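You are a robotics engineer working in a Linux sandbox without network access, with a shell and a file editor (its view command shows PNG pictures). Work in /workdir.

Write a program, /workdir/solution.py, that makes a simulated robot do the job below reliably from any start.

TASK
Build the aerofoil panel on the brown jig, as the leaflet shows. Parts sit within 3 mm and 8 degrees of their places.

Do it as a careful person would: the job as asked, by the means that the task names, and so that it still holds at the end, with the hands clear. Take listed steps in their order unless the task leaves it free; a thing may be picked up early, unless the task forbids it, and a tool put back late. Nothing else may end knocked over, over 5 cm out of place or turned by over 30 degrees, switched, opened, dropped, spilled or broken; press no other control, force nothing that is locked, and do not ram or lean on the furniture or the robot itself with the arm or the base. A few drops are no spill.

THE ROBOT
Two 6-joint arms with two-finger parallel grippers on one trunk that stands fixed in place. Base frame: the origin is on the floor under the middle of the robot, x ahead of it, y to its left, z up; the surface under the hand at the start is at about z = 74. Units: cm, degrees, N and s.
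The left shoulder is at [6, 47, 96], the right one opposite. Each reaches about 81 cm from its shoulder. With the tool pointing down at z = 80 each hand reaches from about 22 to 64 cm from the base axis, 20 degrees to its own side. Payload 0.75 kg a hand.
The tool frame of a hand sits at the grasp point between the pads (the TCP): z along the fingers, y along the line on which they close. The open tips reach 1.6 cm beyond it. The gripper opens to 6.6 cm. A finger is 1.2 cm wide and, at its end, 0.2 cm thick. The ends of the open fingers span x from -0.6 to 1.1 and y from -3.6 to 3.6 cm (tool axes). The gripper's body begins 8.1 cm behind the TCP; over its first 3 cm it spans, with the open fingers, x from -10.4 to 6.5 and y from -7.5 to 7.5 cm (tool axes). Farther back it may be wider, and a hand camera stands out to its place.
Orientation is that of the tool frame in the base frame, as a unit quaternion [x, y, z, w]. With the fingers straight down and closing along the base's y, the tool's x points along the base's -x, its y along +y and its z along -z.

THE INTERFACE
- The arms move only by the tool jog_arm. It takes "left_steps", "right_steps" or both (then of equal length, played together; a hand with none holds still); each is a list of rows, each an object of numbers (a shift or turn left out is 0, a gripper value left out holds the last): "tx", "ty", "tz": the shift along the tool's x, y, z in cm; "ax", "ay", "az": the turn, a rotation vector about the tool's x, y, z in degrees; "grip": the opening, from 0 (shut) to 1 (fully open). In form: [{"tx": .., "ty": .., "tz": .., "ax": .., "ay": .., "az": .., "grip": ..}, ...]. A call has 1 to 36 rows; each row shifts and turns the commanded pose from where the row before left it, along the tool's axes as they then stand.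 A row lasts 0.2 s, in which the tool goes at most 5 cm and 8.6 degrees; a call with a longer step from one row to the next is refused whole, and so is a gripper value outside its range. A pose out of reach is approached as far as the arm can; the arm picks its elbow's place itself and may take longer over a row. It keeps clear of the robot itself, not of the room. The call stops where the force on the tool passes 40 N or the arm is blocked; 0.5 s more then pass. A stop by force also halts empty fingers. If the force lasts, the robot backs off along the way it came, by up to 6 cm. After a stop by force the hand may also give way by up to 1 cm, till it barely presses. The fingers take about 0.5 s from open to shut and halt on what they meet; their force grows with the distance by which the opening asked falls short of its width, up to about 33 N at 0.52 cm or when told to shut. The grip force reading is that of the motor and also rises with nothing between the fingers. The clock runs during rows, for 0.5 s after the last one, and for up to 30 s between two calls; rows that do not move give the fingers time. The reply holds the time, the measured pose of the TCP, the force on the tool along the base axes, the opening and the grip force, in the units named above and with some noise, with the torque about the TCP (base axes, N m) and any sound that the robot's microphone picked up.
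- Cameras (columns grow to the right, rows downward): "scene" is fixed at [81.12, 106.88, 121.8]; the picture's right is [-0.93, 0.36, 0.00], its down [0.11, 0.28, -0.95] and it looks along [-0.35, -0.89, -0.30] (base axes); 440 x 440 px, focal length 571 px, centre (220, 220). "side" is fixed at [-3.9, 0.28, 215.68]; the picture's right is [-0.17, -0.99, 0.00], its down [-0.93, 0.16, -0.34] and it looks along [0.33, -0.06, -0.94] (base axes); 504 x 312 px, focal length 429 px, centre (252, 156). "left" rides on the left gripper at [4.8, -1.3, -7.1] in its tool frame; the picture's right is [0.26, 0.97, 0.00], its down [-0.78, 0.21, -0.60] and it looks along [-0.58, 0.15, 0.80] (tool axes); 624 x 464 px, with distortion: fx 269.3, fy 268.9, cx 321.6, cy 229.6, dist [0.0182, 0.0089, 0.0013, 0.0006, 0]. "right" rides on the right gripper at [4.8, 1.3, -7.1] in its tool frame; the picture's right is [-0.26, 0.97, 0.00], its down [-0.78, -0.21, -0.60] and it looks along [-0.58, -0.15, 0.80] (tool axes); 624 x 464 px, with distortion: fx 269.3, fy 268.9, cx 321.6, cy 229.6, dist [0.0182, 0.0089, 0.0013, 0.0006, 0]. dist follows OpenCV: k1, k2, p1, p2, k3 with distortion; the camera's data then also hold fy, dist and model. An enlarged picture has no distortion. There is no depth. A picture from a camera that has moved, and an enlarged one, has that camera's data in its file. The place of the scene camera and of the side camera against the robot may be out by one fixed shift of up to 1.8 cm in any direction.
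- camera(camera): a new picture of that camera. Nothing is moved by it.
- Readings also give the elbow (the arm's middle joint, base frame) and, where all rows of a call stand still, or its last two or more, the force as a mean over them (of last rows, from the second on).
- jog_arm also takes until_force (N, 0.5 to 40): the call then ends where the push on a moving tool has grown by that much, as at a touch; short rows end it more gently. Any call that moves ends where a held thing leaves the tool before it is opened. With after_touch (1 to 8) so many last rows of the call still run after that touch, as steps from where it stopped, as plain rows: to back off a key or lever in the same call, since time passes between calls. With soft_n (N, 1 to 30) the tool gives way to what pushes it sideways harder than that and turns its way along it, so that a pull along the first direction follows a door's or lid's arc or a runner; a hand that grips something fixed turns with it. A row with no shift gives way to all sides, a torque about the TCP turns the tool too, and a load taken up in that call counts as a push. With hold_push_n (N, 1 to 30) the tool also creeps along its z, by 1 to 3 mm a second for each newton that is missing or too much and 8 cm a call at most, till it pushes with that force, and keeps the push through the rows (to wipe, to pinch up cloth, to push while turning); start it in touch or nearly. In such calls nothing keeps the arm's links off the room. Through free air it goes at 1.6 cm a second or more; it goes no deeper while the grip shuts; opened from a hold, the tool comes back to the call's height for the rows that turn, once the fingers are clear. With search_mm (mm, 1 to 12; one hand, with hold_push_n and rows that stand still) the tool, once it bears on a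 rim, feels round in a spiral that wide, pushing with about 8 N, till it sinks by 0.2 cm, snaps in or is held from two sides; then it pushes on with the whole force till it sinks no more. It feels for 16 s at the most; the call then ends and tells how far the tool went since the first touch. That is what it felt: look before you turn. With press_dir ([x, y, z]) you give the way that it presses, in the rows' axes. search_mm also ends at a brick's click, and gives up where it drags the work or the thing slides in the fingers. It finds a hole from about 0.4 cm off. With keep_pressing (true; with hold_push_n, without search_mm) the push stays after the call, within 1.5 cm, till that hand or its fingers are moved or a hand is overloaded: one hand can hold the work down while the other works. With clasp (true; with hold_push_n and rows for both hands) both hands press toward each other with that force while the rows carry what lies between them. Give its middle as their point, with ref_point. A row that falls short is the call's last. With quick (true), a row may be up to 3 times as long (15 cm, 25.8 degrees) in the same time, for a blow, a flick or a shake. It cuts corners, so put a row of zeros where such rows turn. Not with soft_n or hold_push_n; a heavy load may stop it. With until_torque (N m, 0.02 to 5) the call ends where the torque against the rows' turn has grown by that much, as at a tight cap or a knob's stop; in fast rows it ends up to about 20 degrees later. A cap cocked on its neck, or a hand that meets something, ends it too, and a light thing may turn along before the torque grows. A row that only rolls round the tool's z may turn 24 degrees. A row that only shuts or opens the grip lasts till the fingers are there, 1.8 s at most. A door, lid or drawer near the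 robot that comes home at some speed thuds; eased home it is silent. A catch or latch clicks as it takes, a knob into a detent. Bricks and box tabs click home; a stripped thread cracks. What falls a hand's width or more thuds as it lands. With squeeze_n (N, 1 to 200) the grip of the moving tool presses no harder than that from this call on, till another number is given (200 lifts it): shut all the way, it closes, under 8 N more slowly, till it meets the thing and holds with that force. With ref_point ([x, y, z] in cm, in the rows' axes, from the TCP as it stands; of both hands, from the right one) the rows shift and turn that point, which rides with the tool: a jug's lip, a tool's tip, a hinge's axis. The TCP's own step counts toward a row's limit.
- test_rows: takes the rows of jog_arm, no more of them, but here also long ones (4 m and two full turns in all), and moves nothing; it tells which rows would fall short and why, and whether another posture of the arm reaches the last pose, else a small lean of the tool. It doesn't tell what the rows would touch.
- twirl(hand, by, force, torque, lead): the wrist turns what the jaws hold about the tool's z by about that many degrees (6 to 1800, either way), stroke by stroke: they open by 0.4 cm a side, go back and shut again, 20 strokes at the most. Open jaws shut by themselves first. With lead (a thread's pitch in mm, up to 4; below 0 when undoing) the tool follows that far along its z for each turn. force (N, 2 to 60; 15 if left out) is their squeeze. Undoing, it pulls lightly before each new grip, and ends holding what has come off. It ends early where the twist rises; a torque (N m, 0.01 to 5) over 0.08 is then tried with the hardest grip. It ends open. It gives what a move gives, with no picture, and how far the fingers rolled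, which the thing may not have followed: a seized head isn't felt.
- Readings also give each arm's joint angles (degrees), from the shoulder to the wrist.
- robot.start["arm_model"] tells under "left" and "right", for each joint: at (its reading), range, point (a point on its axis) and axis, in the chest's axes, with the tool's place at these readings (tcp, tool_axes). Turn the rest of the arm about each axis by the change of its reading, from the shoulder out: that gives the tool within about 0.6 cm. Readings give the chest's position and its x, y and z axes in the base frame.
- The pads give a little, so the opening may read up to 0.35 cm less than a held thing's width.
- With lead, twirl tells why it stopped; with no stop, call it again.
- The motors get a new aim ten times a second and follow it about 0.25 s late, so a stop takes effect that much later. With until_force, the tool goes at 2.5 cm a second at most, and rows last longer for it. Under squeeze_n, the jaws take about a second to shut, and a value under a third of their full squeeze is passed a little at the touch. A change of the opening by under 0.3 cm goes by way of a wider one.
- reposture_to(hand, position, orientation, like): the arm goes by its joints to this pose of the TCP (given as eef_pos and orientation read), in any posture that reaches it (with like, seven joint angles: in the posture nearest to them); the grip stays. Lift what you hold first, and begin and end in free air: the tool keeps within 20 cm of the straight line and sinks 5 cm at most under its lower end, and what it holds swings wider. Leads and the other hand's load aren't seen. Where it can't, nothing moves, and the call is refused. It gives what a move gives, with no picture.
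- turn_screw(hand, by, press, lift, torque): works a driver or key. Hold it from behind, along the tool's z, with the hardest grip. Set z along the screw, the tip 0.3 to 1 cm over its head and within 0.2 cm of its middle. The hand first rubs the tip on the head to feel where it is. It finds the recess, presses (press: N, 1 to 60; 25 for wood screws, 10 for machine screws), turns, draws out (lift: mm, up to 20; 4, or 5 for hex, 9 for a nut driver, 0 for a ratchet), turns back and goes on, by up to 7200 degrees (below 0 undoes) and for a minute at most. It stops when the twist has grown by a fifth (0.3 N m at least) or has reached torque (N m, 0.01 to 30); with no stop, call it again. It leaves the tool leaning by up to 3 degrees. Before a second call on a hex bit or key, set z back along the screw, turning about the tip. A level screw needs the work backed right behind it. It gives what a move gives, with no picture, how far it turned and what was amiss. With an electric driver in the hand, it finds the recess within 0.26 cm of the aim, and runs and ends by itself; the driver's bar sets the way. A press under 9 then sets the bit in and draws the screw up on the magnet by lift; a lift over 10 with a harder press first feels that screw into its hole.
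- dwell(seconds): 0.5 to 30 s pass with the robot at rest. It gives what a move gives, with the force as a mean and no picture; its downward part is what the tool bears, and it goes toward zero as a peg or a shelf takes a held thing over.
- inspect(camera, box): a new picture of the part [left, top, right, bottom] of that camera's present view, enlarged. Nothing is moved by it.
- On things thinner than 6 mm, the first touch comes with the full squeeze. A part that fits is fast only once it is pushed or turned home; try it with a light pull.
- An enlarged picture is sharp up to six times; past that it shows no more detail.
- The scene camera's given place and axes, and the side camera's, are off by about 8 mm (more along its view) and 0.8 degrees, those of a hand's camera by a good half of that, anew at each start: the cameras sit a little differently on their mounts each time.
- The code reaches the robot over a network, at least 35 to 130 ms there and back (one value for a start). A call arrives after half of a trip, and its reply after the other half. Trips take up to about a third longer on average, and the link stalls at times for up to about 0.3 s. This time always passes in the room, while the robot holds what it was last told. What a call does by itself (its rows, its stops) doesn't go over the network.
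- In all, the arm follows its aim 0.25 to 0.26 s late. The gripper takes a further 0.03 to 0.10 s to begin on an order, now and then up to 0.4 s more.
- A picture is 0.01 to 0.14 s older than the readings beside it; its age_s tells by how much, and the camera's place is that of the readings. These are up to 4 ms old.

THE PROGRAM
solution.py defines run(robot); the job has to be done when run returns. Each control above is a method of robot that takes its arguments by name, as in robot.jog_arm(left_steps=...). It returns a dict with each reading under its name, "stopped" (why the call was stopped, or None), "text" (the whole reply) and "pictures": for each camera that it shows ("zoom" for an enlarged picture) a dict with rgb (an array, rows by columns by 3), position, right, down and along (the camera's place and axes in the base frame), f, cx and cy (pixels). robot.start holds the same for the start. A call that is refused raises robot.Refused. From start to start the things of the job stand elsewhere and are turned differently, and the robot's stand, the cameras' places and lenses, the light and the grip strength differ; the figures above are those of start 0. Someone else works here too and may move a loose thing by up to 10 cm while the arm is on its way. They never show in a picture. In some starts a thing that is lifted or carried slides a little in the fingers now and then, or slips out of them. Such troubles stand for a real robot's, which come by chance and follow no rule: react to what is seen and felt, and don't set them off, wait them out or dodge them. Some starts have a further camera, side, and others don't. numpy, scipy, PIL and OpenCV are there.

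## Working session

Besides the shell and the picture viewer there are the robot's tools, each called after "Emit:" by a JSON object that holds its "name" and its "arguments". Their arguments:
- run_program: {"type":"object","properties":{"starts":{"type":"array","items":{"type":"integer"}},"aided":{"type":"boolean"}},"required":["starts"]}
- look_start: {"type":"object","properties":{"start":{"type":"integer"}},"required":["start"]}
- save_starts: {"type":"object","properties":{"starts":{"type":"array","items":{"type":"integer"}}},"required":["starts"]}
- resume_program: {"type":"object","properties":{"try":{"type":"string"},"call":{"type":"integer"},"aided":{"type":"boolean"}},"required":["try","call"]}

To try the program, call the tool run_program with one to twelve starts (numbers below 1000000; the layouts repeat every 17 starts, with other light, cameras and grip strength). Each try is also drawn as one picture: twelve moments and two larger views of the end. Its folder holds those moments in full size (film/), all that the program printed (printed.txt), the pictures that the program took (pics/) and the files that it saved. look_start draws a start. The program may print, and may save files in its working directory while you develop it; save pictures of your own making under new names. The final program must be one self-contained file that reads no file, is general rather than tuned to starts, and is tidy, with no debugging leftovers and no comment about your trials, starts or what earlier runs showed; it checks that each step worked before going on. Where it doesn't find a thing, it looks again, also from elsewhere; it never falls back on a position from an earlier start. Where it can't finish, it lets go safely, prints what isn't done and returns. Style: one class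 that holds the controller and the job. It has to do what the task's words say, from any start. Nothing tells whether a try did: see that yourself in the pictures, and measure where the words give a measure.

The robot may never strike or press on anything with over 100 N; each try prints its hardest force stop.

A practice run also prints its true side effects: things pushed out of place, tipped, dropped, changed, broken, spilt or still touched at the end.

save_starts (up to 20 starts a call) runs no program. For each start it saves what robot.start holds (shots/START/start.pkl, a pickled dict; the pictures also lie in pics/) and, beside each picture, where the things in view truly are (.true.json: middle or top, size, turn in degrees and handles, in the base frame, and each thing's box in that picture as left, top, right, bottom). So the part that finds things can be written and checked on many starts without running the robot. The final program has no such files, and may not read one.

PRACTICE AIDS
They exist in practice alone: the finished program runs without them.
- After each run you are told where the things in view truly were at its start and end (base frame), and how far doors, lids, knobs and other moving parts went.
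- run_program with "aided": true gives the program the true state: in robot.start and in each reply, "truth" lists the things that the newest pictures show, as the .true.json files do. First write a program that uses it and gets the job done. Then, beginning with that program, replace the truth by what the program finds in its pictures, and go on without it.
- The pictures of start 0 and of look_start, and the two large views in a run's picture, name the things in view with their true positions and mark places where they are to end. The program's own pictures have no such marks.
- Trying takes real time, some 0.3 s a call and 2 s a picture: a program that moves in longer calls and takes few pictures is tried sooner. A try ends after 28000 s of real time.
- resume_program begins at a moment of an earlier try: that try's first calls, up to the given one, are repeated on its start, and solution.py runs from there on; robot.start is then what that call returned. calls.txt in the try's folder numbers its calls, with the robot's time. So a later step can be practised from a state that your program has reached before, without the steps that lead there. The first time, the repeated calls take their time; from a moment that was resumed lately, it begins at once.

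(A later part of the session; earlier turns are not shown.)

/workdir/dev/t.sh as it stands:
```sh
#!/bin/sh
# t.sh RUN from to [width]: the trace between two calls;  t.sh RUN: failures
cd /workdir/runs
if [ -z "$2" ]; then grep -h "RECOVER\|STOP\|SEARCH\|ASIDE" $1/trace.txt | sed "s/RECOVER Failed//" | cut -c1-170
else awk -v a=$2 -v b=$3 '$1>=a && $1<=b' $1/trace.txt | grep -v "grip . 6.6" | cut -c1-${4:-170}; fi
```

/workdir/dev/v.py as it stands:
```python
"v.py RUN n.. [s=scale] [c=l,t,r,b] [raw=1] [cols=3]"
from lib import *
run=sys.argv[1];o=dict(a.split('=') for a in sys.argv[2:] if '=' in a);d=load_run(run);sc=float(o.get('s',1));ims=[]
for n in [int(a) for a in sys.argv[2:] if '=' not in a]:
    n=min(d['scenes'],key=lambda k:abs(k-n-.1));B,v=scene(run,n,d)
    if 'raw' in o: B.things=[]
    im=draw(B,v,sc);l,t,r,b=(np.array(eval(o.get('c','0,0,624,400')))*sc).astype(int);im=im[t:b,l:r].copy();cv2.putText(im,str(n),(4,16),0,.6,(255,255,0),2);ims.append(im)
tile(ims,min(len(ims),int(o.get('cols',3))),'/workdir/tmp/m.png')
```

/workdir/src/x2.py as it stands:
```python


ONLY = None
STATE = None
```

```bash
cd /workdir; ls -ld --time-style=full-iso runs/02[3-6]*/{solution.py,calls.txt,film.png,trace.txt} | awk '{print $7,$9}' | cut -c1-8,19-; for s in 1 2 3 4; do ls runs/026_start$s/pics/*.png | wc -l; done; dev/t.sh 026_start1 470 560 200
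```

```text
00:00:00 runs/023_start0/calls.txt
00:00:00 runs/023_start0/film.png
21:27:25 runs/023_start0/solution.py
21:28:12 runs/023_start0/trace.txt
00:00:00 runs/024_start0/calls.txt
00:00:00 runs/024_start0/film.png
21:28:52 runs/024_start0/solution.py
21:36:42 runs/024_start0/trace.txt
00:00:00 runs/025_start0/calls.txt
00:00:00 runs/025_start0/film.png
21:52:35 runs/025_start0/solution.py
21:59:41 runs/025_start0/trace.txt
00:00:00 runs/026_start1/calls.txt
00:00:00 runs/026_start1/film.png
22:01:48 runs/026_start1/solution.py
22:11:45 runs/026_start1/trace.txt
00:00:00 runs/026_start2/calls.txt
00:00:00 runs/026_start2/film.png
22:01:48 runs/026_start2/solution.py
22:11:08 runs/026_start2/trace.txt
00:00:00 runs/026_start3/calls.txt
00:00:00 runs/026_start3/film.png
22:01:47 runs/026_start3/solution.py
22:15:17 runs/026_start3/trace.txt
00:00:00 runs/026_start4/calls.txt
00:00:00 runs/026_start4/film.png
22:01:48 runs/026_start4/solution.py
22:11:36 runs/026_start4/trace.txt
208
185
281
191
 472   track r ok [.97 .88] [-.01 -.00 -.02][.0 -.4 -.4] @ [-5.81 -4.49 4.05][.3 -.1 .0]
 473   steady 1 [.02 -.05 -.06] [.1 -.1 -.1]
 474   track r ok [.93 .86] [-.01 -.00 -.02][-.0 -.4 -.5] @ [-5.97 -4.62 3.45][.1 -.1 -.1]
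 474   steady 0 [.02 -.03 .20] [.1 -.1 -.1]
 481   lower [-.03 -.02 2.12 s-0.0] [-.02 .01 1.75 s0.0] [-.01 .03 1.40 s0.1] [.01 .06 1.04 s0.1] [-.03 -.03 .43 s-0.1] [-.03 .01 .10 s-0.0] [.18 .04 .04 s0.1]
 482   track r ok [.92 .85] [-.00 .00 -.03][.0 -.6 -.5] @ [-5.79 -4.56 .94][.3 -.2 -.4]
 482   misfit [.22 -.10]
 483   grip r 4.6 -> 4.65 0.0
 486   track r ok [.73 .58] [-.07 .00 .35][.4 -.2 -.2] @ [-6.07 -4.60 .35][.4 -.2 -.2]
 486   misfit [.08 .36]
 486  PICK right tip[1.1 .0 1.6] z[.0 .0 -1.0] cam[-1.0 .0 -.0]
 488   again 2.07 [.14 -.01 .03 .07 -.06 .60]
 490   steady 1 [-.05 -.13 -.12] [.1 .1 -.1]
 492   steady 1 [.03 -.03 .07] [-.2 -.2 .1]
 493   grip r 0 -> 4.05 8.2
 495   track r ok [.98 .92] [.09 -.01 -.01][.2 .3 -.1] @ [.79 -42.66 3.23][-.6 .6 -7.3]
 495  INSERT right 
 498   track r ok [.87 .75] [.09 -.01 -.02][.1 -.2 -.2] @ [-5.67 -4.62 4.00][-.1 -.4 -.5]
 499   steady 1 [.15 -.08 .08] [-.2 -.0 -.6]
 500   track r ok [.91 .77] [.09 -.01 -.02][.2 .1 -.1] @ [-5.89 -4.67 3.58][-.3 .2 -.7]
 504   steady 4 [-.02 .03 -.24] [.2 .1 -.2]
 507   lower [.13 .05 1.85 s0.1] [.08 .05 1.54 s0.2] [.04 .05 1.53 s0.7]
 508   track r ok [.88 .76] [.09 -.01 -.05][.3 -1.2 -.2] @ [-5.89 -4.55 2.48][.1 -1.6 .1]
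 508   misfit [.09 1.48]
 509   rub 0.3 [-.11 .01 .05]
 509   lower 
 510   track r ok [.83 .76] [.08 -.01 -.05][.3 -1.6 -.2] @ [-5.99 -4.52 2.48][.2 -1.9 .0]
 510   misfit [.08 1.49]
 511   rub 0.5 [.06 -.02 -.04]
 511   lower 
 512   track r ok [.89 .77] [.10 -.01 -.12][.4 .3 -.4] @ [-6.01 -4.57 2.55][.0 .2 .3]
 512   misfit [.04 1.51]
 514   track r ok [.84 .73] [.09 -.01 -.11][.5 .3 -.3] @ [-6.13 -4.43 4.06][.2 -.2 .4]
 515   steady 1 [.03 .10 .31] [.1 -.2 .3]
 516   track r ok [.87 .74] [.09 -.01 -.11][.5 .3 -.3] @ [-5.96 -4.51 3.78][.1 -.2 .3]
 518   steady 2 [.02 -.06 -.01] [-.2 .2 -.2]
 522   lower [.06 .22 2.12 s-0.0] [-.09 .08 1.80 s0.1] [.02 .01 1.63 s0.3] [.11 .01 1.59 s0.7]
 523   track r ok [.95 .80] [.11 -.01 -.14][.5 .4 -.4] @ [-5.88 -4.57 2.53][.3 -.1 .0]
 523   misfit [.12 1.49]
 524   rub 0.3 [.14 .10 -.11]
 525   lower [.15 .12 1.44 s0.7]
 526   track r ok [.86 .77] [.12 -.01 -.29][.3 -1.1 .1] @ [-5.86 -4.47 2.44][.2 -1.7 -.3]
 526   misfit [.17 1.44]
 527   rub 0.5 [-.11 -.16 -.19]
 528   lower [.01 -.04 1.35 s0.7]
 529   track r ok [.90 .74] [.14 -.01 -.50][.4 -1.4 .2] @ [-5.93 -4.62 2.44][.2 -1.0 -.5]
 529   misfit [.07 1.42]
 531   track r ok [.86 .75] [.02 -.00 -.05][.4 -.3 .1] @ [-5.96 -4.58 3.71][.5 -1.3 -.5]
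 531   steady 0 [-.02 -.01 .25] [.5 -1.3 -.5]
 532   track r ok [.85 .74] [.02 -.01 -.05][.4 -.3 .1] @ [-5.96 -4.58 3.74][.4 -1.3 -.5]
 534   steady 2 [.08 .02 .05] [-.1 .2 -.0]
 538   lower [.15 .19 2.19 s0.1] [.02 .08 1.77 s0.1] [.11 .06 1.67 s0.4] [.12 .08 1.61 s0.8]
 539   track r ok [.88 .77] [.03 -.00 -.09][.4 -.8 .1] @ [-5.86 -4.50 2.50][.3 -.7 -.0]
 539   misfit [.15 1.47]
 540   rub 0.3 [-.18 .02 -.09]
 540   lower 
 541   track r ok [.79 .73] [.03 .00 -.17][.3 -3.0 .0] @ [-5.97 -4.48 2.45][.4 -2.7 .2]
 541   misfit [.12 1.48]
 542   rub 0.5 [.16 -.13 -.01]
 542   lower 
 543   track r ok [.88 .77] [.05 -.00 -.21][.4 -1.5 .1] @ [-5.89 -4.61 2.47][.4 -1.2 .2]
 543   misfit [.09 1.46]
 544  RECOVER Failed('the foam block does not go in')
 546  track r ok [.77 .68] [.05 -.00 -.21][.3 -1.6 .0] @ [-6.04 -4.46 8.83][.7 -1.4 .7]
 546  INSERT right 
 549   track r ok [.83 .74] [.04 -.00 -.21][.3 -1.7 .1] @ [-5.82 -4.43 4.04][.1 -.3 -.2]
 550   steady 1 [.04 .04 .04] [.2 .1 -.3]
 551   track r ok [.79 .71] [.04 -.00 -.21][.5 -1.8 .0] @ [-5.96 -4.56 3.62][.0 -.0 -.2]
 552   steady 1 [.01 -.03 .10] [.0 .0 -.1]
 556   lower [.03 -.02 2.12 s0.1] [-.07 .04 1.74 s0.1] [.04 .03 1.61 s0.4] [.09 .06 1.53 s0.7]
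 557   track r ok [.98 .89] [.07 -.00 -.27][.3 -1.8 .0] @ [-5.93 -4.53 2.46][.4 -.4 .2]
 557   misfit [.09 1.43]
 558   rub 0.3 [-.06 .05 -.05]
 558   lower 
 559   track r ok [.98 .91] [.08 -.00 -.34][.5 -3.0 .1] @ [-5.97 -4.47 2.43][.6 -1.8 .1]
 559   misfit [.12 1.43]
 560   rub 0.5 [.16 -.06 -.14]
```

```bash
cd /workdir/dev; python v.py 026_start1 482 486 498 s=2 c=180,30,440,290; ./t.sh 026_start3 440 520 200
```

```text
 441   again 2.07 [-.02 .01 .05 .53 .01 .27]
 442   steady 0 [-.12 -.10 .36] [-.1 -.0 -.3]
 444   steady 1 [-.04 .01 -.07] [.0 .3 -.1]
 445   grip r 0 -> 4.06 6.7
 447   track r ok [.89 .85] [.03 .00 -.03][.3 -.3 .1] @ [-3.39 -22.84 3.27][-.6 -.0 105.7]
 447  INSERT right 
 451   track r ok [.99 .94] [.01 .00 .16][.4 3.5 -.1] @ [-5.69 -13.87 3.72][.1 -3.9 .6]
 453   steady 2 [-.03 -.02 -.28] [.2 .2 .0]
 454   track r ok [.99 .95] [.01 .00 .16][.5 3.5 -.1] @ [-6.02 -13.79 3.23][.3 .2 -.0]
 454   steady 0 [-.01 -.01 -.02] [.3 .2 -.0]
 460   lower [.08 -.08 1.89 s-0.1] [.13 .09 1.80 s0.2] [.05 .08 1.35 s0.2] [.02 .06 .91 s0.1] [-.03 -.06 .42 s0.0] [-.01 -.04 -.01 s0.0]
 461   track r ok [.99 .95] [.01 .00 .16][.5 3.5 -.1] @ [-6.04 -13.86 .83][-.1 .1 .0]
 461   misfit [.07 -.22]
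 462   grip r 4.6 -> 4.56 0.2
 465   track r ok [.98 .84] [-.13 -.06 .05][-.1 2.2 .1] @ [-6.13 -13.86 .05][-.1 2.2 .1]
 465   misfit [.10 .12]
 465  === 10 foam block -9.2
 465  PICK right tip[1.1 .0 1.8] z[.3 .0 -1.0] cam[1.0 .0 .3]
 467   again 2.08 [-.06 .01 -.02 -.08 .01 .08]
 468   steady 0 [-.13 -.12 -.04] [-.0 .4 -.1]
 470   steady 1 [.03 .04 .04] [.1 -.2 .1]
 471   grip r 0 -> 4.06 6.3
 473   track r ok [.92 .84] [-.09 -.00 -.20][.0 -.7 -.0] @ [-10.22 -36.99 3.34][-.1 .3 -130.2]
 473  INSERT right 
 476   track r ok [.97 .90] [-.09 .00 -.21][.1 -.6 -.0] @ [-5.90 -9.24 4.05][.1 -.1 .4]
 477   steady 1 [.09 -.16 .03] [.1 -.1 -.3]
 478   track r ok [.98 .89] [-.09 -.00 -.20][.1 -.6 -.0] @ [-5.92 -9.35 3.51][.0 .0 -.3]
 479   steady 1 [-.07 -.00 -.02] [-.0 .1 -.3]
 485   lower [-.03 .10 1.82 s-0.1] [.08 -.00 1.46 s-0.1] [.11 -.02 1.25 s0.1] [.04 -.02 .80 s0.1] [.01 .01 .38 s0.1] [.03 .07 -.01 s0.1]
 486   track r ok [.99 .93] [-.09 .00 -.20][.2 -.7 -.1] @ [-5.99 -9.15 .91][.3 .2 .1]
 486   misfit [.05 -.14]
 487   grip r 4.6 -> 4.56 0.0
 490   track r ok [.96 .87] [.13 -.01 .27][.3 -2.0 -.1] @ [-5.87 -9.21 .27][.3 -2.0 -.1]
 490   misfit [.08 .34]
 490  PICK right tip[1.1 .0 1.6] z[.0 .0 -1.0] cam[1.0 .0 .0]
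 493   again 2.06 [.07 -.01 -.02 .02 .20 .12]
 495   steady 1 [-.09 -.12 -.31] [-.2 .2 -.0]
 497   steady 1 [.01 -.00 .06] [.2 -.2 -.0]
 498   grip r 0 -> 4.06 7.1
 500   track r ok [.91 .82] [.11 .00 -.10][-.1 .2 .1] @ [-15.30 -24.47 3.38][-.4 -.0 54.2]
 500  INSERT right 
 504   track r ok [.92 .83] [.11 .00 -.09][-.1 .3 .1] @ [-6.04 -9.19 4.02][.0 -.2 .1]
 504   steady 0 [-.05 .01 .52] [.0 -.2 .1]
 505   track r ok [.90 .83] [.10 .00 -.09][-.1 .3 .1] @ [-6.05 -9.20 4.00][.0 -.2 .1]
 506   steady 1 [-.00 -.03 .04] [.0 .0 -.0]
 510   lower [.08 -.02 1.93 s-0.1] [-.02 -.00 1.59 s0.0] [.11 .00 1.46 s0.3] [.06 .01 1.47 s0.8]
 511   track r ok [.95 .86] [.08 .00 -.17][-.2 1.7 .1] @ [-5.91 -9.16 2.43][.2 -1.8 .2]
 511   misfit [.07 1.44]
 512   rub 0.3 [.05 .02 -.05]
 512   lower 
 513   track r ok [.94 .84] [.08 .00 -.22][-.2 2.6 .1] @ [-5.83 -9.15 2.44][.3 -2.4 .2]
 513   misfit [.13 1.47]
 514   rub 0.5 [.03 -.11 -.03]
 514   lower 
 515   track r ok [.84 .78] [.06 -.00 -.22][-.2 1.7 -.0] @ [-5.85 -9.24 2.42][.5 -1.8 .6]
 515   misfit [.14 1.43]
 517   track r ok [.89 .81] [.08 .00 -.26][-.2 1.6 .0] @ [-5.78 -9.10 3.95][.8 -1.9 .5]
 518   steady 1 [.07 .09 .01] [.0 -.4 .5]
 519   track r ok [.93 .83] [.07 .00 -.25][-.2 1.6 .0] @ [-5.95 -9.14 3.49][-.1 -.4 .5]
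```

View /workdir/tmp/m.png

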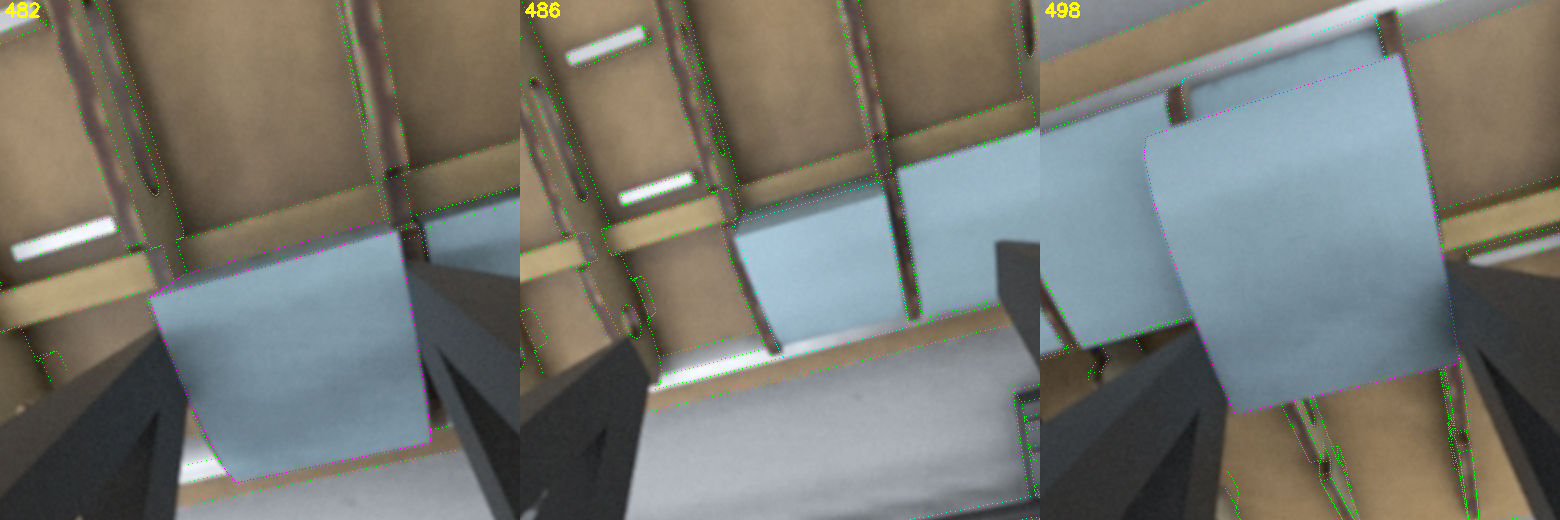

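```bash
cd /workdir; ls; wc -l src/*.py; cat mk.sh dv.sh
```

```text
__pycache__
dev
dv.sh
mk.sh
mont.py
pics
runs
shots
solution.py
src
start0
tmp
   279 src/a_geom.py
   150 src/b_view.py
   106 src/c_arm.py
    87 src/d_kinds.py
   152 src/d_shapes.py
   275 src/e_core.py
   275 src/f_find.py
   130 src/g_plan.py
   217 src/h_move.py
   148 src/i_job.py
   121 src/x1.py
     4 src/x2.py
    27 src/x3.py
    31 src/y_debug.py
     4 src/z_run.py
  2006 total
#!/bin/sh
cd /workdir/src; cat a_geom.py b_view.py c_arm.py d_shapes.py d_kinds.py e_core.py f_find.py g_plan.py h_move.py i_job.py "$@" > ../solution.py; python -m py_compile ../solution.py
#!/bin/sh
# dv.sh 'ONLY' [RUN STEP]
cd /workdir
python - "$@" <<'P'
import sys,pickle,base64,zlib
s=None
if len(sys.argv)>2:
    d=pickle.load(open(f'runs/{sys.argv[2]}/log.pkl','rb'))['snaps'][int(sys.argv[3])];s=base64.b64encode(zlib.compress(pickle.dumps(d))).decode();print('resume at call',d['n'])
open('src/x2.py','w').write(f'\n\nONLY = {sys.argv[1]}\nSTATE = {s!r}\n')
P
./mk.sh y_debug.py x1.py x2.py
```

```bash
cd /workdir; cat src/a_geom.py src/b_view.py
```

```text
"""Builds the aerofoil panel on its jig with two soft arms that are steered by their hand cameras."""
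from collections import namedtuple
from functools import lru_cache

import cv2
import numpy as np
from scipy.sparse.csgraph import dijkstra
from scipy.spatial import ConvexHull
from scipy.spatial.transform import Rotation


# ---------------------------------------------------------------- poses (4 x 4 matrices, cm and degrees)

def pose(p=(0, 0, 0), R=None):
    p, R = np.asarray(p, float), np.eye(3) if R is None else np.asarray(R)
    T = np.zeros(np.broadcast_shapes(p.shape[:-1], R.shape[:-2]) + (4, 4))
    T[..., :3, :3], T[..., :3, 3], T[..., 3, 3] = R, p, 1
    return T


def shift(x=0.0, y=0.0, z=0.0):
    return pose(np.stack(np.broadcast_arrays(x, y, z), -1))


def spin(axis, degrees):
    i, j = {"x": (1, 2), "y": (2, 0), "z": (0, 1)}[axis]
    c, s = np.cos(np.radians(degrees)), np.sin(np.radians(degrees))
    T = np.tile(np.eye(4), np.shape(c) + (1, 1))
    T[..., i, i], T[..., i, j], T[..., j, i], T[..., j, j] = c, -s, s, c
    return T


def inv(T):
    R = np.swapaxes(T[..., :3, :3], -1, -2)
    return pose(-(R @ T[..., :3, 3:])[..., 0], R)


def exp6(v):
    """The pose of a shift and a rotation vector."""
    v = np.array(v, float)
    return pose(v[..., :3], Rotation.from_rotvec(v[..., 3:], degrees=True).as_matrix())


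def log6(T):
    return np.concatenate([T[..., :3, 3], Rotation.from_matrix(T[..., :3, :3].copy()).as_rotvec(degrees=True)], -1)


def adjoint(T):
    """Turns a small motion in the frame T into the same motion in the frame that T is given in."""
    R = T[:3, :3]
    return np.block([[R, np.radians(np.cross(T[:3, 3], R.T).T)], [np.zeros((3, 3)), R]])


def carry(T, points):
    return np.asarray(points, float) @ np.swapaxes(T[..., :3, :3], -1, -2) + (T[..., None, :3, 3] if T.ndim > 2 else T[:3, 3])


def unit(v):
    v = np.asarray(v, float)
    return v / np.maximum(np.linalg.norm(v, axis=-1, keepdims=True), 1e-12)


def apart(A, B):
    """Distance and angle between two poses."""
    v = log6(inv(A) @ B)
    return np.linalg.norm(v[..., :3], axis=-1), np.linalg.norm(v[..., 3:], axis=-1)


def heading(T):
    return np.degrees(np.arctan2(T[..., 1, 0], T[..., 0, 0]))


def wrap(degrees):
    return (degrees + 180.0) % 360.0 - 180.0


def doubt(*sigmas):
    """A covariance from six standard deviations, or from one for the shifts and one for the turns."""
    return np.diag(np.repeat(sigmas, 6 // len(sigmas)) ** 2.0)


def grid(*axes):
    return [a.ravel() for a in np.meshgrid(*axes, indexing="ij")]


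def pointing(yaw=0.0, ahead=0.0, aside=0.0):
    """The tool pointing down and closing along y, then leant toward +x and +y, then turned about z."""
    return spin("z", yaw) @ spin("x", aside) @ spin("y", 180 - np.asarray(ahead, float))


def leaning(yaw, lean, toward):
    """The tool pointing down and turned about z, then leant toward a heading."""
    return spin("z", toward) @ spin("y", -lean) @ pointing(yaw - toward)


def backed(tool, distance):
    """A tool's pose drawn back, half along the fingers and half straight up."""
    return pose(np.asarray(distance)[..., None] * unit([0, 0, 1] - tool[..., :3, 2])) @ tool


# ---------------------------------------------------------------- shapes

def ear_clip(polygon):
    """Index triples that fill a plane polygon."""
    P = np.asarray(polygon, float)

    def side(a, b, c):
        return (b[0] - a[0]) * (c[..., 1] - a[1]) - (b[1] - a[1]) * (c[..., 0] - a[0])

    left = list(range(len(P)))
    if sum(side(P[0], P[i], P[i + 1]) for i in range(1, len(P) - 1)) < 0:
        left.reverse()
    triples = []
    while len(left) > 3:
        for k in range(len(left)):
            a, b, c = left[k - 1], left[k], left[(k + 1) % len(left)]
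            rest = P[[i for i in left if i not in (a, b, c)]]
            inside = (side(P[a], P[b], rest) > 0) & (side(P[b], P[c], rest) > 0) & (side(P[c], P[a], rest) > 0)
            if side(P[a], P[b], P[c]) >= 0 and not inside.any():
                break
        triples.append((a, b, c))
        del left[k]
    return triples + [tuple(left)]


class Shape:
    """A rigid form: triangles that hide things, edges that a picture can show, and convex solids to keep off."""

    def __init__(self):
        self.triangles = np.zeros((0, 3, 3))
        self.edges = np.zeros((0, 4, 3))      # two ends and the normals of the two faces
        self.sharp = np.zeros(0, bool)        # the others show only as an outline
        self.solids = []                      # points along the edges, and face planes
        self.cloud = np.zeros((0, 3))         # all those points

    def add_edges(self, rows, sharp):
        self.edges = np.concatenate([self.edges, rows])
        self.sharp = np.r_[self.sharp, np.broadcast_to(sharp, len(rows))]

    def add_face(self, ring):
        normal = np.cross(ring, np.roll(ring, -1, 0)).sum(0)
        flat = np.delete(ring, np.argmax(abs(normal)), 1)
        self.triangles = np.concatenate([self.triangles, ring[np.array(ear_clip(flat))]])

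    def add_solid(self, corners):
        hull = ConvexHull(corners)
        lines = [hull.points[hull.vertices]]
        for k, (triple, neighbours) in enumerate(zip(hull.simplices, hull.neighbors)):
            for opposite, other in enumerate(neighbours):
                if other > k and hull.equations[k, :3] @ hull.equations[other, :3] < 0.97:
                    a, b = hull.points[np.delete(triple, opposite)]
                    lines.append(np.linspace(a, b, int(min(np.linalg.norm(b - a) / 0.45, 40)) + 2)[1:-1])
        self.solids.append((np.concatenate(lines), np.unique(hull.equations.round(4), axis=0)))
        self.cloud = np.concatenate([self.cloud, *lines])
        return self

    def loft(self, a, b, caps=(True, True), rims=(True, True), hollow=False, seams=True, solid=True):
        """The body between two rings of points, or the hole between them. A "foot" rim stands on something."""
        a, b = np.asarray(a, float), np.asarray(b, float)
        axis = unit(np.cross(a, np.roll(a, -1, 0)).sum(0))
        if axis @ (b.mean(0) - a.mean(0)) < 0:
            a, b, axis = a[::-1], b[::-1], -axis
        a2, b2 = np.roll(a, -1, 0), np.roll(b, -1, 0)
        walls = unit(np.cross(b2 - a, b - a2)) * (-1 if hollow else 1)
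        before = np.roll(walls, 1, 0)
        self.triangles = np.concatenate([self.triangles, np.stack([a, a2, b2], 1), np.stack([a, b2, b], 1)])
        if seams:
            self.add_edges(np.stack([a, b, before, walls], 1), (before * walls).sum(1) < 0.85)
        for ring, following, normal, cap, rim in ((a, a2, -axis, caps[0], rims[0]), (b, b2, axis, caps[1], rims[1])):
            if rim:
                other = walls if rim == "foot" else np.broadcast_to(normal, walls.shape)
                self.add_edges(np.stack([ring, following, walls, other], 1), True)
            if cap:
                self.add_face(ring)
        if solid and not hollow:
            self.add_solid(np.r_[a, b])
        return self

    def box(self, x, y, z, standing=False, **options):
        return self.loft(rectangle(x, y, z[0]), rectangle(x, y, z[1]), rims=("foot" if standing else True, True), **options)

    def prism(self, profile, y, **options):
        """A profile in x and z, drawn out along y."""
        return self.loft([(u, y[0], w) for u, w in profile], [(u, y[1], w) for u, w in profile], **options)

    def add(self, other, place):
        self.triangles = np.concatenate([self.triangles, carry(place, other.triangles)])
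        self.add_edges(np.concatenate([carry(place, other.edges[:, :2]), other.edges[:, 2:] @ place[:3, :3].T], 1), other.sharp)
        return self

    def rests(self):
        """The poses in which the shape lies still on the plane z = 0, with its middle over the origin."""
        hull, middle = ConvexHull(self.cloud), self.solids[0][0].mean(0)
        found = []
        for plane in hull.equations[np.argsort(hull.equations[:, 2])]:
            height = -(plane[:3] @ middle + plane[3])
            foot = middle + (height - 0.002) * plane[:3]
            if (hull.equations[:, :3] @ foot + hull.equations[:, 3]).max() < 0 and all(T[2, :3] @ plane[:3] > -0.97 for T in found):
                turn = Rotation.align_vectors([[0, 0, -1]], [plane[:3]])[0].as_matrix()
                found.append(pose([0, 0, height], turn) @ pose(-middle))
        return np.array(found)

    def ends(self):
        """Points on the axes of the shape, near its ends."""
        low, high = self.solids[0][0].min(0), self.solids[0][0].max(0)
        return (low + high) / 2 + np.r_[np.eye(3)[:2], -np.eye(3)[:2]] * np.maximum((high - low) / 2 - 0.4, 0)

    def points(self, step):
        """Points along the edges, with the number of the edge that each lies on."""
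        a, b = self.edges[:, 0], self.edges[:, 1]
        counts = np.maximum(1, np.round(np.linalg.norm(b - a, axis=1) / step)).astype(int)
        index = np.repeat(np.arange(len(a)), counts)
        t = (np.arange(len(index)) - (np.cumsum(counts) - counts)[index] + 0.5) / counts[index]
        return a[index] + t[:, None] * (b - a)[index], index

    def gap(self, points, far):
        """How near points come to the solids (below 0: inside), up to far."""
        def within(chosen, corners):
            for axis, (low, high) in enumerate(zip(corners.min(0) - far, corners.max(0) + far)):
                values = points[chosen, axis]
                chosen = chosen[(values > low) & (values < high)]
            return chosen

        result = np.full(len(points), float(far))
        close = within(np.arange(len(points)), self.cloud)
        for corners, planes in self.solids if len(close) else ():
            near = within(close, corners)
            result[near] = np.minimum(result[near], (points[near] @ planes[:, :3].T + planes[:, 3]).max(1))
        return result

    def clearance(self, other, places, far):
        """How near another shape comes at each of its places in this one's frame, up to far."""
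        result = np.full(len(places), float(far))
        low, high = other.cloud.min(0), other.cloud.max(0)
        middles, halves = carry(places, [(low + high) / 2])[:, 0], abs(places[:, :3, :3]) @ (high - low) / 2 + far
        near = ((middles + halves > self.cloud.min(0)) & (middles - halves < self.cloud.max(0))).all(1)
        if near.any():
            for a, b, T in ((self, other, places[near]), (other, self, inv(places[near]))):
                result[near] = np.minimum(result[near], a.gap(carry(T, b.cloud).reshape(-1, 3), far).reshape(len(T), -1).min(1))
        return result


def rectangle(x, y, z):
    return [(x[0], y[0], z), (x[1], y[0], z), (x[1], y[1], z), (x[0], y[1], z)]


def circle(u, v, radius, n=16):
    t = np.arange(n) * 2 * np.pi / n
    return np.c_[u + radius * np.cos(t), v + radius * np.sin(t)]


def level(ring, z):
    return [(u, v, z) for u, v in ring]


def span(middle, half):
    return middle - half, middle + half


def hidden(points, triangles, slack=0.04):
    """Which points lie behind a triangle; both are given in a camera's frame."""
    result = np.zeros(len(points), bool)
    triangles = triangles[triangles[:, :, 2].max(1) > 0.5]
    if not len(points) or not len(triangles):
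        return result
    flat = (points[:, :2] / points[:, 2:]).astype(np.float32)
    corners = (triangles[:, :, :2] / np.maximum(triangles[:, :, 2:], 1e-3)).astype(np.float32)
    low, high = corners.min(1), corners.max(1)
    near = ((low <= flat.max(0)) & (high >= flat.min(0))).all(1)
    triangles, low, high = triangles[near], low[near], high[near]
    i, j = np.nonzero((flat[:, :1] >= low[:, 0]) & (flat[:, :1] <= high[:, 0])
                      & (flat[:, 1:] >= low[:, 1]) & (flat[:, 1:] <= high[:, 1]))
    a, b, c = triangles[:, 0], triangles[:, 1], triangles[:, 2]
    sides = np.stack([np.cross(a, b), np.cross(b, c), np.cross(c, a)], 1)
    volume = (sides[:, 0] * c).sum(1)
    weights = np.einsum("nkd,nd->nk", sides[j], points[i]) / np.where(abs(volume) < 1e-9, np.inf, volume)[j, None]
    behind = (weights.min(1) > 0) & (weights.sum(1) > 1 + slack / np.linalg.norm(points[i], axis=1))
    result[i[behind]] = True
    return result


# ---------------------------------------------------------------- pictures

Fit = namedtuple("Fit", "place spread share quality count")


class View:
    """One picture without distortion. Its camera's place in the room and what screens the view are set by its taker."""

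    maps = {}

    def __init__(self, picture):
        self.f, self.centre = float(picture["f"]), np.array([picture["cx"], picture["cy"]]) - 0.5
        axes = np.c_[picture["right"], picture["down"], picture["along"]]
        self.camera = pose(picture["position"], Rotation.from_matrix(axes).as_matrix())
        self.rgb = picture["rgb"].astype(np.float32)
        self.height, self.width = self.rgb.shape[:2]
        self.valid = np.ones((self.height, self.width), np.uint8)
        if "dist" in picture:
            key = (self.f, picture["fy"], *self.centre, *picture["dist"])
            if key not in View.maps:
                K = np.array([[self.f, 0, self.centre[0]], [0, picture["fy"], self.centre[1]], [0, 0, 1]])
                ideal = K.copy()
                ideal[1, 1] = self.f
                View.maps[key] = cv2.initUndistortRectifyMap(
                    K, np.array(picture["dist"], float), None, ideal, (self.width, self.height), cv2.CV_32FC1)
            self.rgb = np.maximum(cv2.remap(self.rgb, *View.maps[key], cv2.INTER_CUBIC, borderMode=cv2.BORDER_REPLICATE), 0)
            self.valid = cv2.remap(self.valid, *View.maps[key], cv2.INTER_NEAREST)
        self.valid = cv2.erode(self.valid, np.ones((7, 7), np.uint8), borderValue=0)
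        self.tone = cv2.GaussianBlur(self.rgb, (0, 0), 0.6) + 25.0

    def pixel(self, points):
        """Pixels of points that are given in the camera's frame."""
        return self.f * points[..., :2] / np.maximum(points[..., 2:], 1e-3) + self.centre

    def project(self, points):
        return self.pixel(carry(inv(self.camera), points))

    def ground(self, pixels, z):
        """Where the rays of pixels meet a level plane."""
        flat = (np.asarray(pixels, float) - self.centre) / self.f
        rays = np.concatenate([flat, np.ones(flat.shape[:-1] + (1,))], -1) @ self.camera[:3, :3].T
        return self.camera[:3, 3] + rays * (z - self.camera[2, 3]) / np.minimum(rays[..., 2:], -1e-3)

    def inside(self, pixels):
        u, v = np.moveaxis(np.round(np.clip(pixels, -1, 9999)).astype(int), -1, 0)
        ok = (u >= 0) & (v >= 0) & (u < self.width) & (v < self.height)
        ok[ok] = self.valid[v[ok], u[ok]] > 0
        return ok

    @staticmethod
    def sample(image, pixels):
        pixels = np.clip(pixels, -9, 9999).astype(np.float32)
        flat = pixels.reshape(len(pixels), -1, 2)
        values = cv2.remap(image, flat[..., 0], flat[..., 1], cv2.INTER_LINEAR, borderMode=cv2.BORDER_REPLICATE)
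        return values.reshape(pixels.shape[:-1] + image.shape[2:])

    def silhouette(self, shape, place, mask=None, corner=(0, 0)):
        """Paints the solids of a shape, whose place is in the camera's frame, into a mask with this corner."""
        mask = np.zeros_like(self.valid) if mask is None else mask
        for cloud, _ in shape.solids:
            seen = carry(place, cloud)
            pixels = np.clip(self.pixel(seen[seen[:, 2] > 1]) - corner, -4000, 4000)
            if len(pixels) > 2:
                cv2.fillConvexPoly(mask, cv2.convexHull(np.round(pixels * 4).astype(np.int32)), 1, shift=2)
        return mask

    def edges(self, shape, place, screens, spacing=3.0):
        """Points on the edges of a shape that the camera sees, their normals in the picture, and their edges' numbers.

        The shape's place and the other triangles that may hide it are given in the camera's frame."""
        depth = max(6.0, np.linalg.norm(carry(place, shape.edges[:, 0]), axis=1).mean())
        points, index = shape.points(spacing * depth / self.f)
        edges = shape.edges[index]
        toward = unit(inv(place)[:3, 3] - points)
        facing = np.stack([(edges[:, 2] * toward).sum(1), (edges[:, 3] * toward).sum(1)], 1)
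        keep = (facing.max(1) > 0.03) & (shape.sharp[index] | (facing.min(1) <= 0.03))
        seen = carry(place, points)
        keep &= (seen[:, 2] > 2) & self.inside(self.pixel(seen))
        keep[keep] = ~hidden(seen[keep], np.concatenate([screens, carry(place, shape.triangles)]))
        tangent = self.pixel(carry(place, points + 0.01 * unit(edges[:, 1] - edges[:, 0]))) - self.pixel(seen)
        keep &= np.linalg.norm(tangent, axis=1) * seen[:, 2] / self.f > 0.002
        return points[keep], unit(tangent[keep])[:, ::-1] * [1, -1], index[keep]

    @staticmethod
    def rarity(normals):
        """Weights for edge points, so that the few that run across count as much as the many that run along."""
        bins = (np.arctan2(*normals.T) % np.pi / np.pi * 12).astype(int) % 12
        counts = np.bincount(bins, minlength=12)
        weights = 1 / (8 + counts + np.roll(counts, 1) + np.roll(counts, -1))[bins]
        return weights / weights.sum()

    def steps_across(self, pixels, normals, reach):
        """For each point the three clearest colour steps along its normal: offsets and strengths."""
        offsets = np.arange(-reach - 1.5, reach + 1.6, 0.5)
        along = normals[:, ::-1] * [1, -1]
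        line = pixels[:, None] + offsets[:, None] * normals[:, None]
        tone = sum(self.sample(self.tone, line + k * along[:, None]) for k in (-1.2, 0, 1.2)) / 3
        slope = tone[:, 2:] - tone[:, :-2]
        size = np.linalg.norm(slope, axis=2)
        slope = slope / cv2.blur(tone, (9, 1))[:, 1:-1]
        strength = np.linalg.norm(slope + 1.5 * (slope - slope.mean(2, keepdims=True)), axis=2)
        before, here, after = size[:, :-2], size[:, 1:-1], size[:, 2:]
        peaks = np.where((here >= before) & (here > after), strength[:, 1:-1], 0)
        exact = offsets[2:-2] + 0.25 * (before - after) / np.minimum(before - 2 * here + after, -1e-9)
        best = np.argsort(-peaks, axis=1)[:, :3]
        return np.take_along_axis(exact, best, 1), np.take_along_axis(peaks, best, 1)

    def fit(self, shape, expected, spread, screens, reaches=(4, 2), start=None):
        """Lays a shape's edges on those of the picture. Its place is in the camera's frame, its spread in its own.

        The shape may also show a little stouter or slimmer than it is, and points of one edge count for less each.
        Gives the place, its covariance, and the share (plain and by rarity) and the number of the points that were found."""
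        prior = np.pad(np.linalg.inv(spread), (0, 1))
        prior[6, 6] = 0.025 ** -2
        place = expected if start is None else start
        for reach in reaches:
            points, normals, index = self.edges(shape, place, screens)
            if len(points) < 8:
                return Fit(expected, spread, 0.0, 0.0, 0)
            seen = carry(place, points)
            offsets, strengths = self.steps_across(self.pixel(seen), normals, reach)
            clarity = np.clip((strengths - 0.035) / 0.1, 0, 1) / (1 + np.bincount(index)[index, None] / 10)
            slope = np.c_[normals, -(normals * seen[:, :2]).sum(1) / seen[:, 2]] * (self.f / seen[:, 2:]) @ place[:3, :3]
            J = np.c_[slope, np.radians(np.cross(points, slope)), (slope * unit(shape.edges[index, 2:].sum(1))).sum(1)]
            x, gone, rows = np.zeros(7), np.r_[log6(inv(expected) @ place), 0], np.arange(len(points))
            for k in range(9):
                misses = offsets - (J @ x)[:, None]
                weights = clarity * np.exp(-(misses / max(0.7, 1.2 * reach * 0.75 ** k)) ** 2)
                best = weights.argmax(1)
                miss, weight = misses[rows, best], weights[rows, best] / 0.5
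                H = prior + J.T @ (J * weight[:, None])
                x += np.linalg.solve(H, J.T @ (weight * miss) - prior @ (gone + x))
            place = place @ exp6(x[:6])
        found = ((abs(misses) < 0.9) & (strengths > 0.05)).any(1)
        quality = (np.exp(-(misses / 0.9) ** 2) * np.clip(strengths / 0.1, 0, 1) ** 2).max(1) @ self.rarity(normals)
        return Fit(place, np.linalg.inv(H)[:6, :6], found.mean(), quality, int(found.sum()))

    def scores(self, outline, places, width):
        """How clear a step there is, about width pixels wide, under edge points at each of many places."""
        points, normals, _ = outline
        smooth = np.log(cv2.GaussianBlur(self.tone, (0, 0), 0.6 * width))
        smooth += 1.5 * (smooth - smooth.mean(2, keepdims=True))
        result = []
        for batch in np.array_split(places, len(places) // 2000 + 1):
            pixels = self.pixel(carry(batch, points))
            step = self.sample(smooth, pixels + width * normals) - self.sample(smooth, pixels - width * normals)
            result.append((np.tanh(np.linalg.norm(step, axis=2) / 0.5) * self.inside(pixels)) @ self.rarity(normals))
        return np.concatenate(result)
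```

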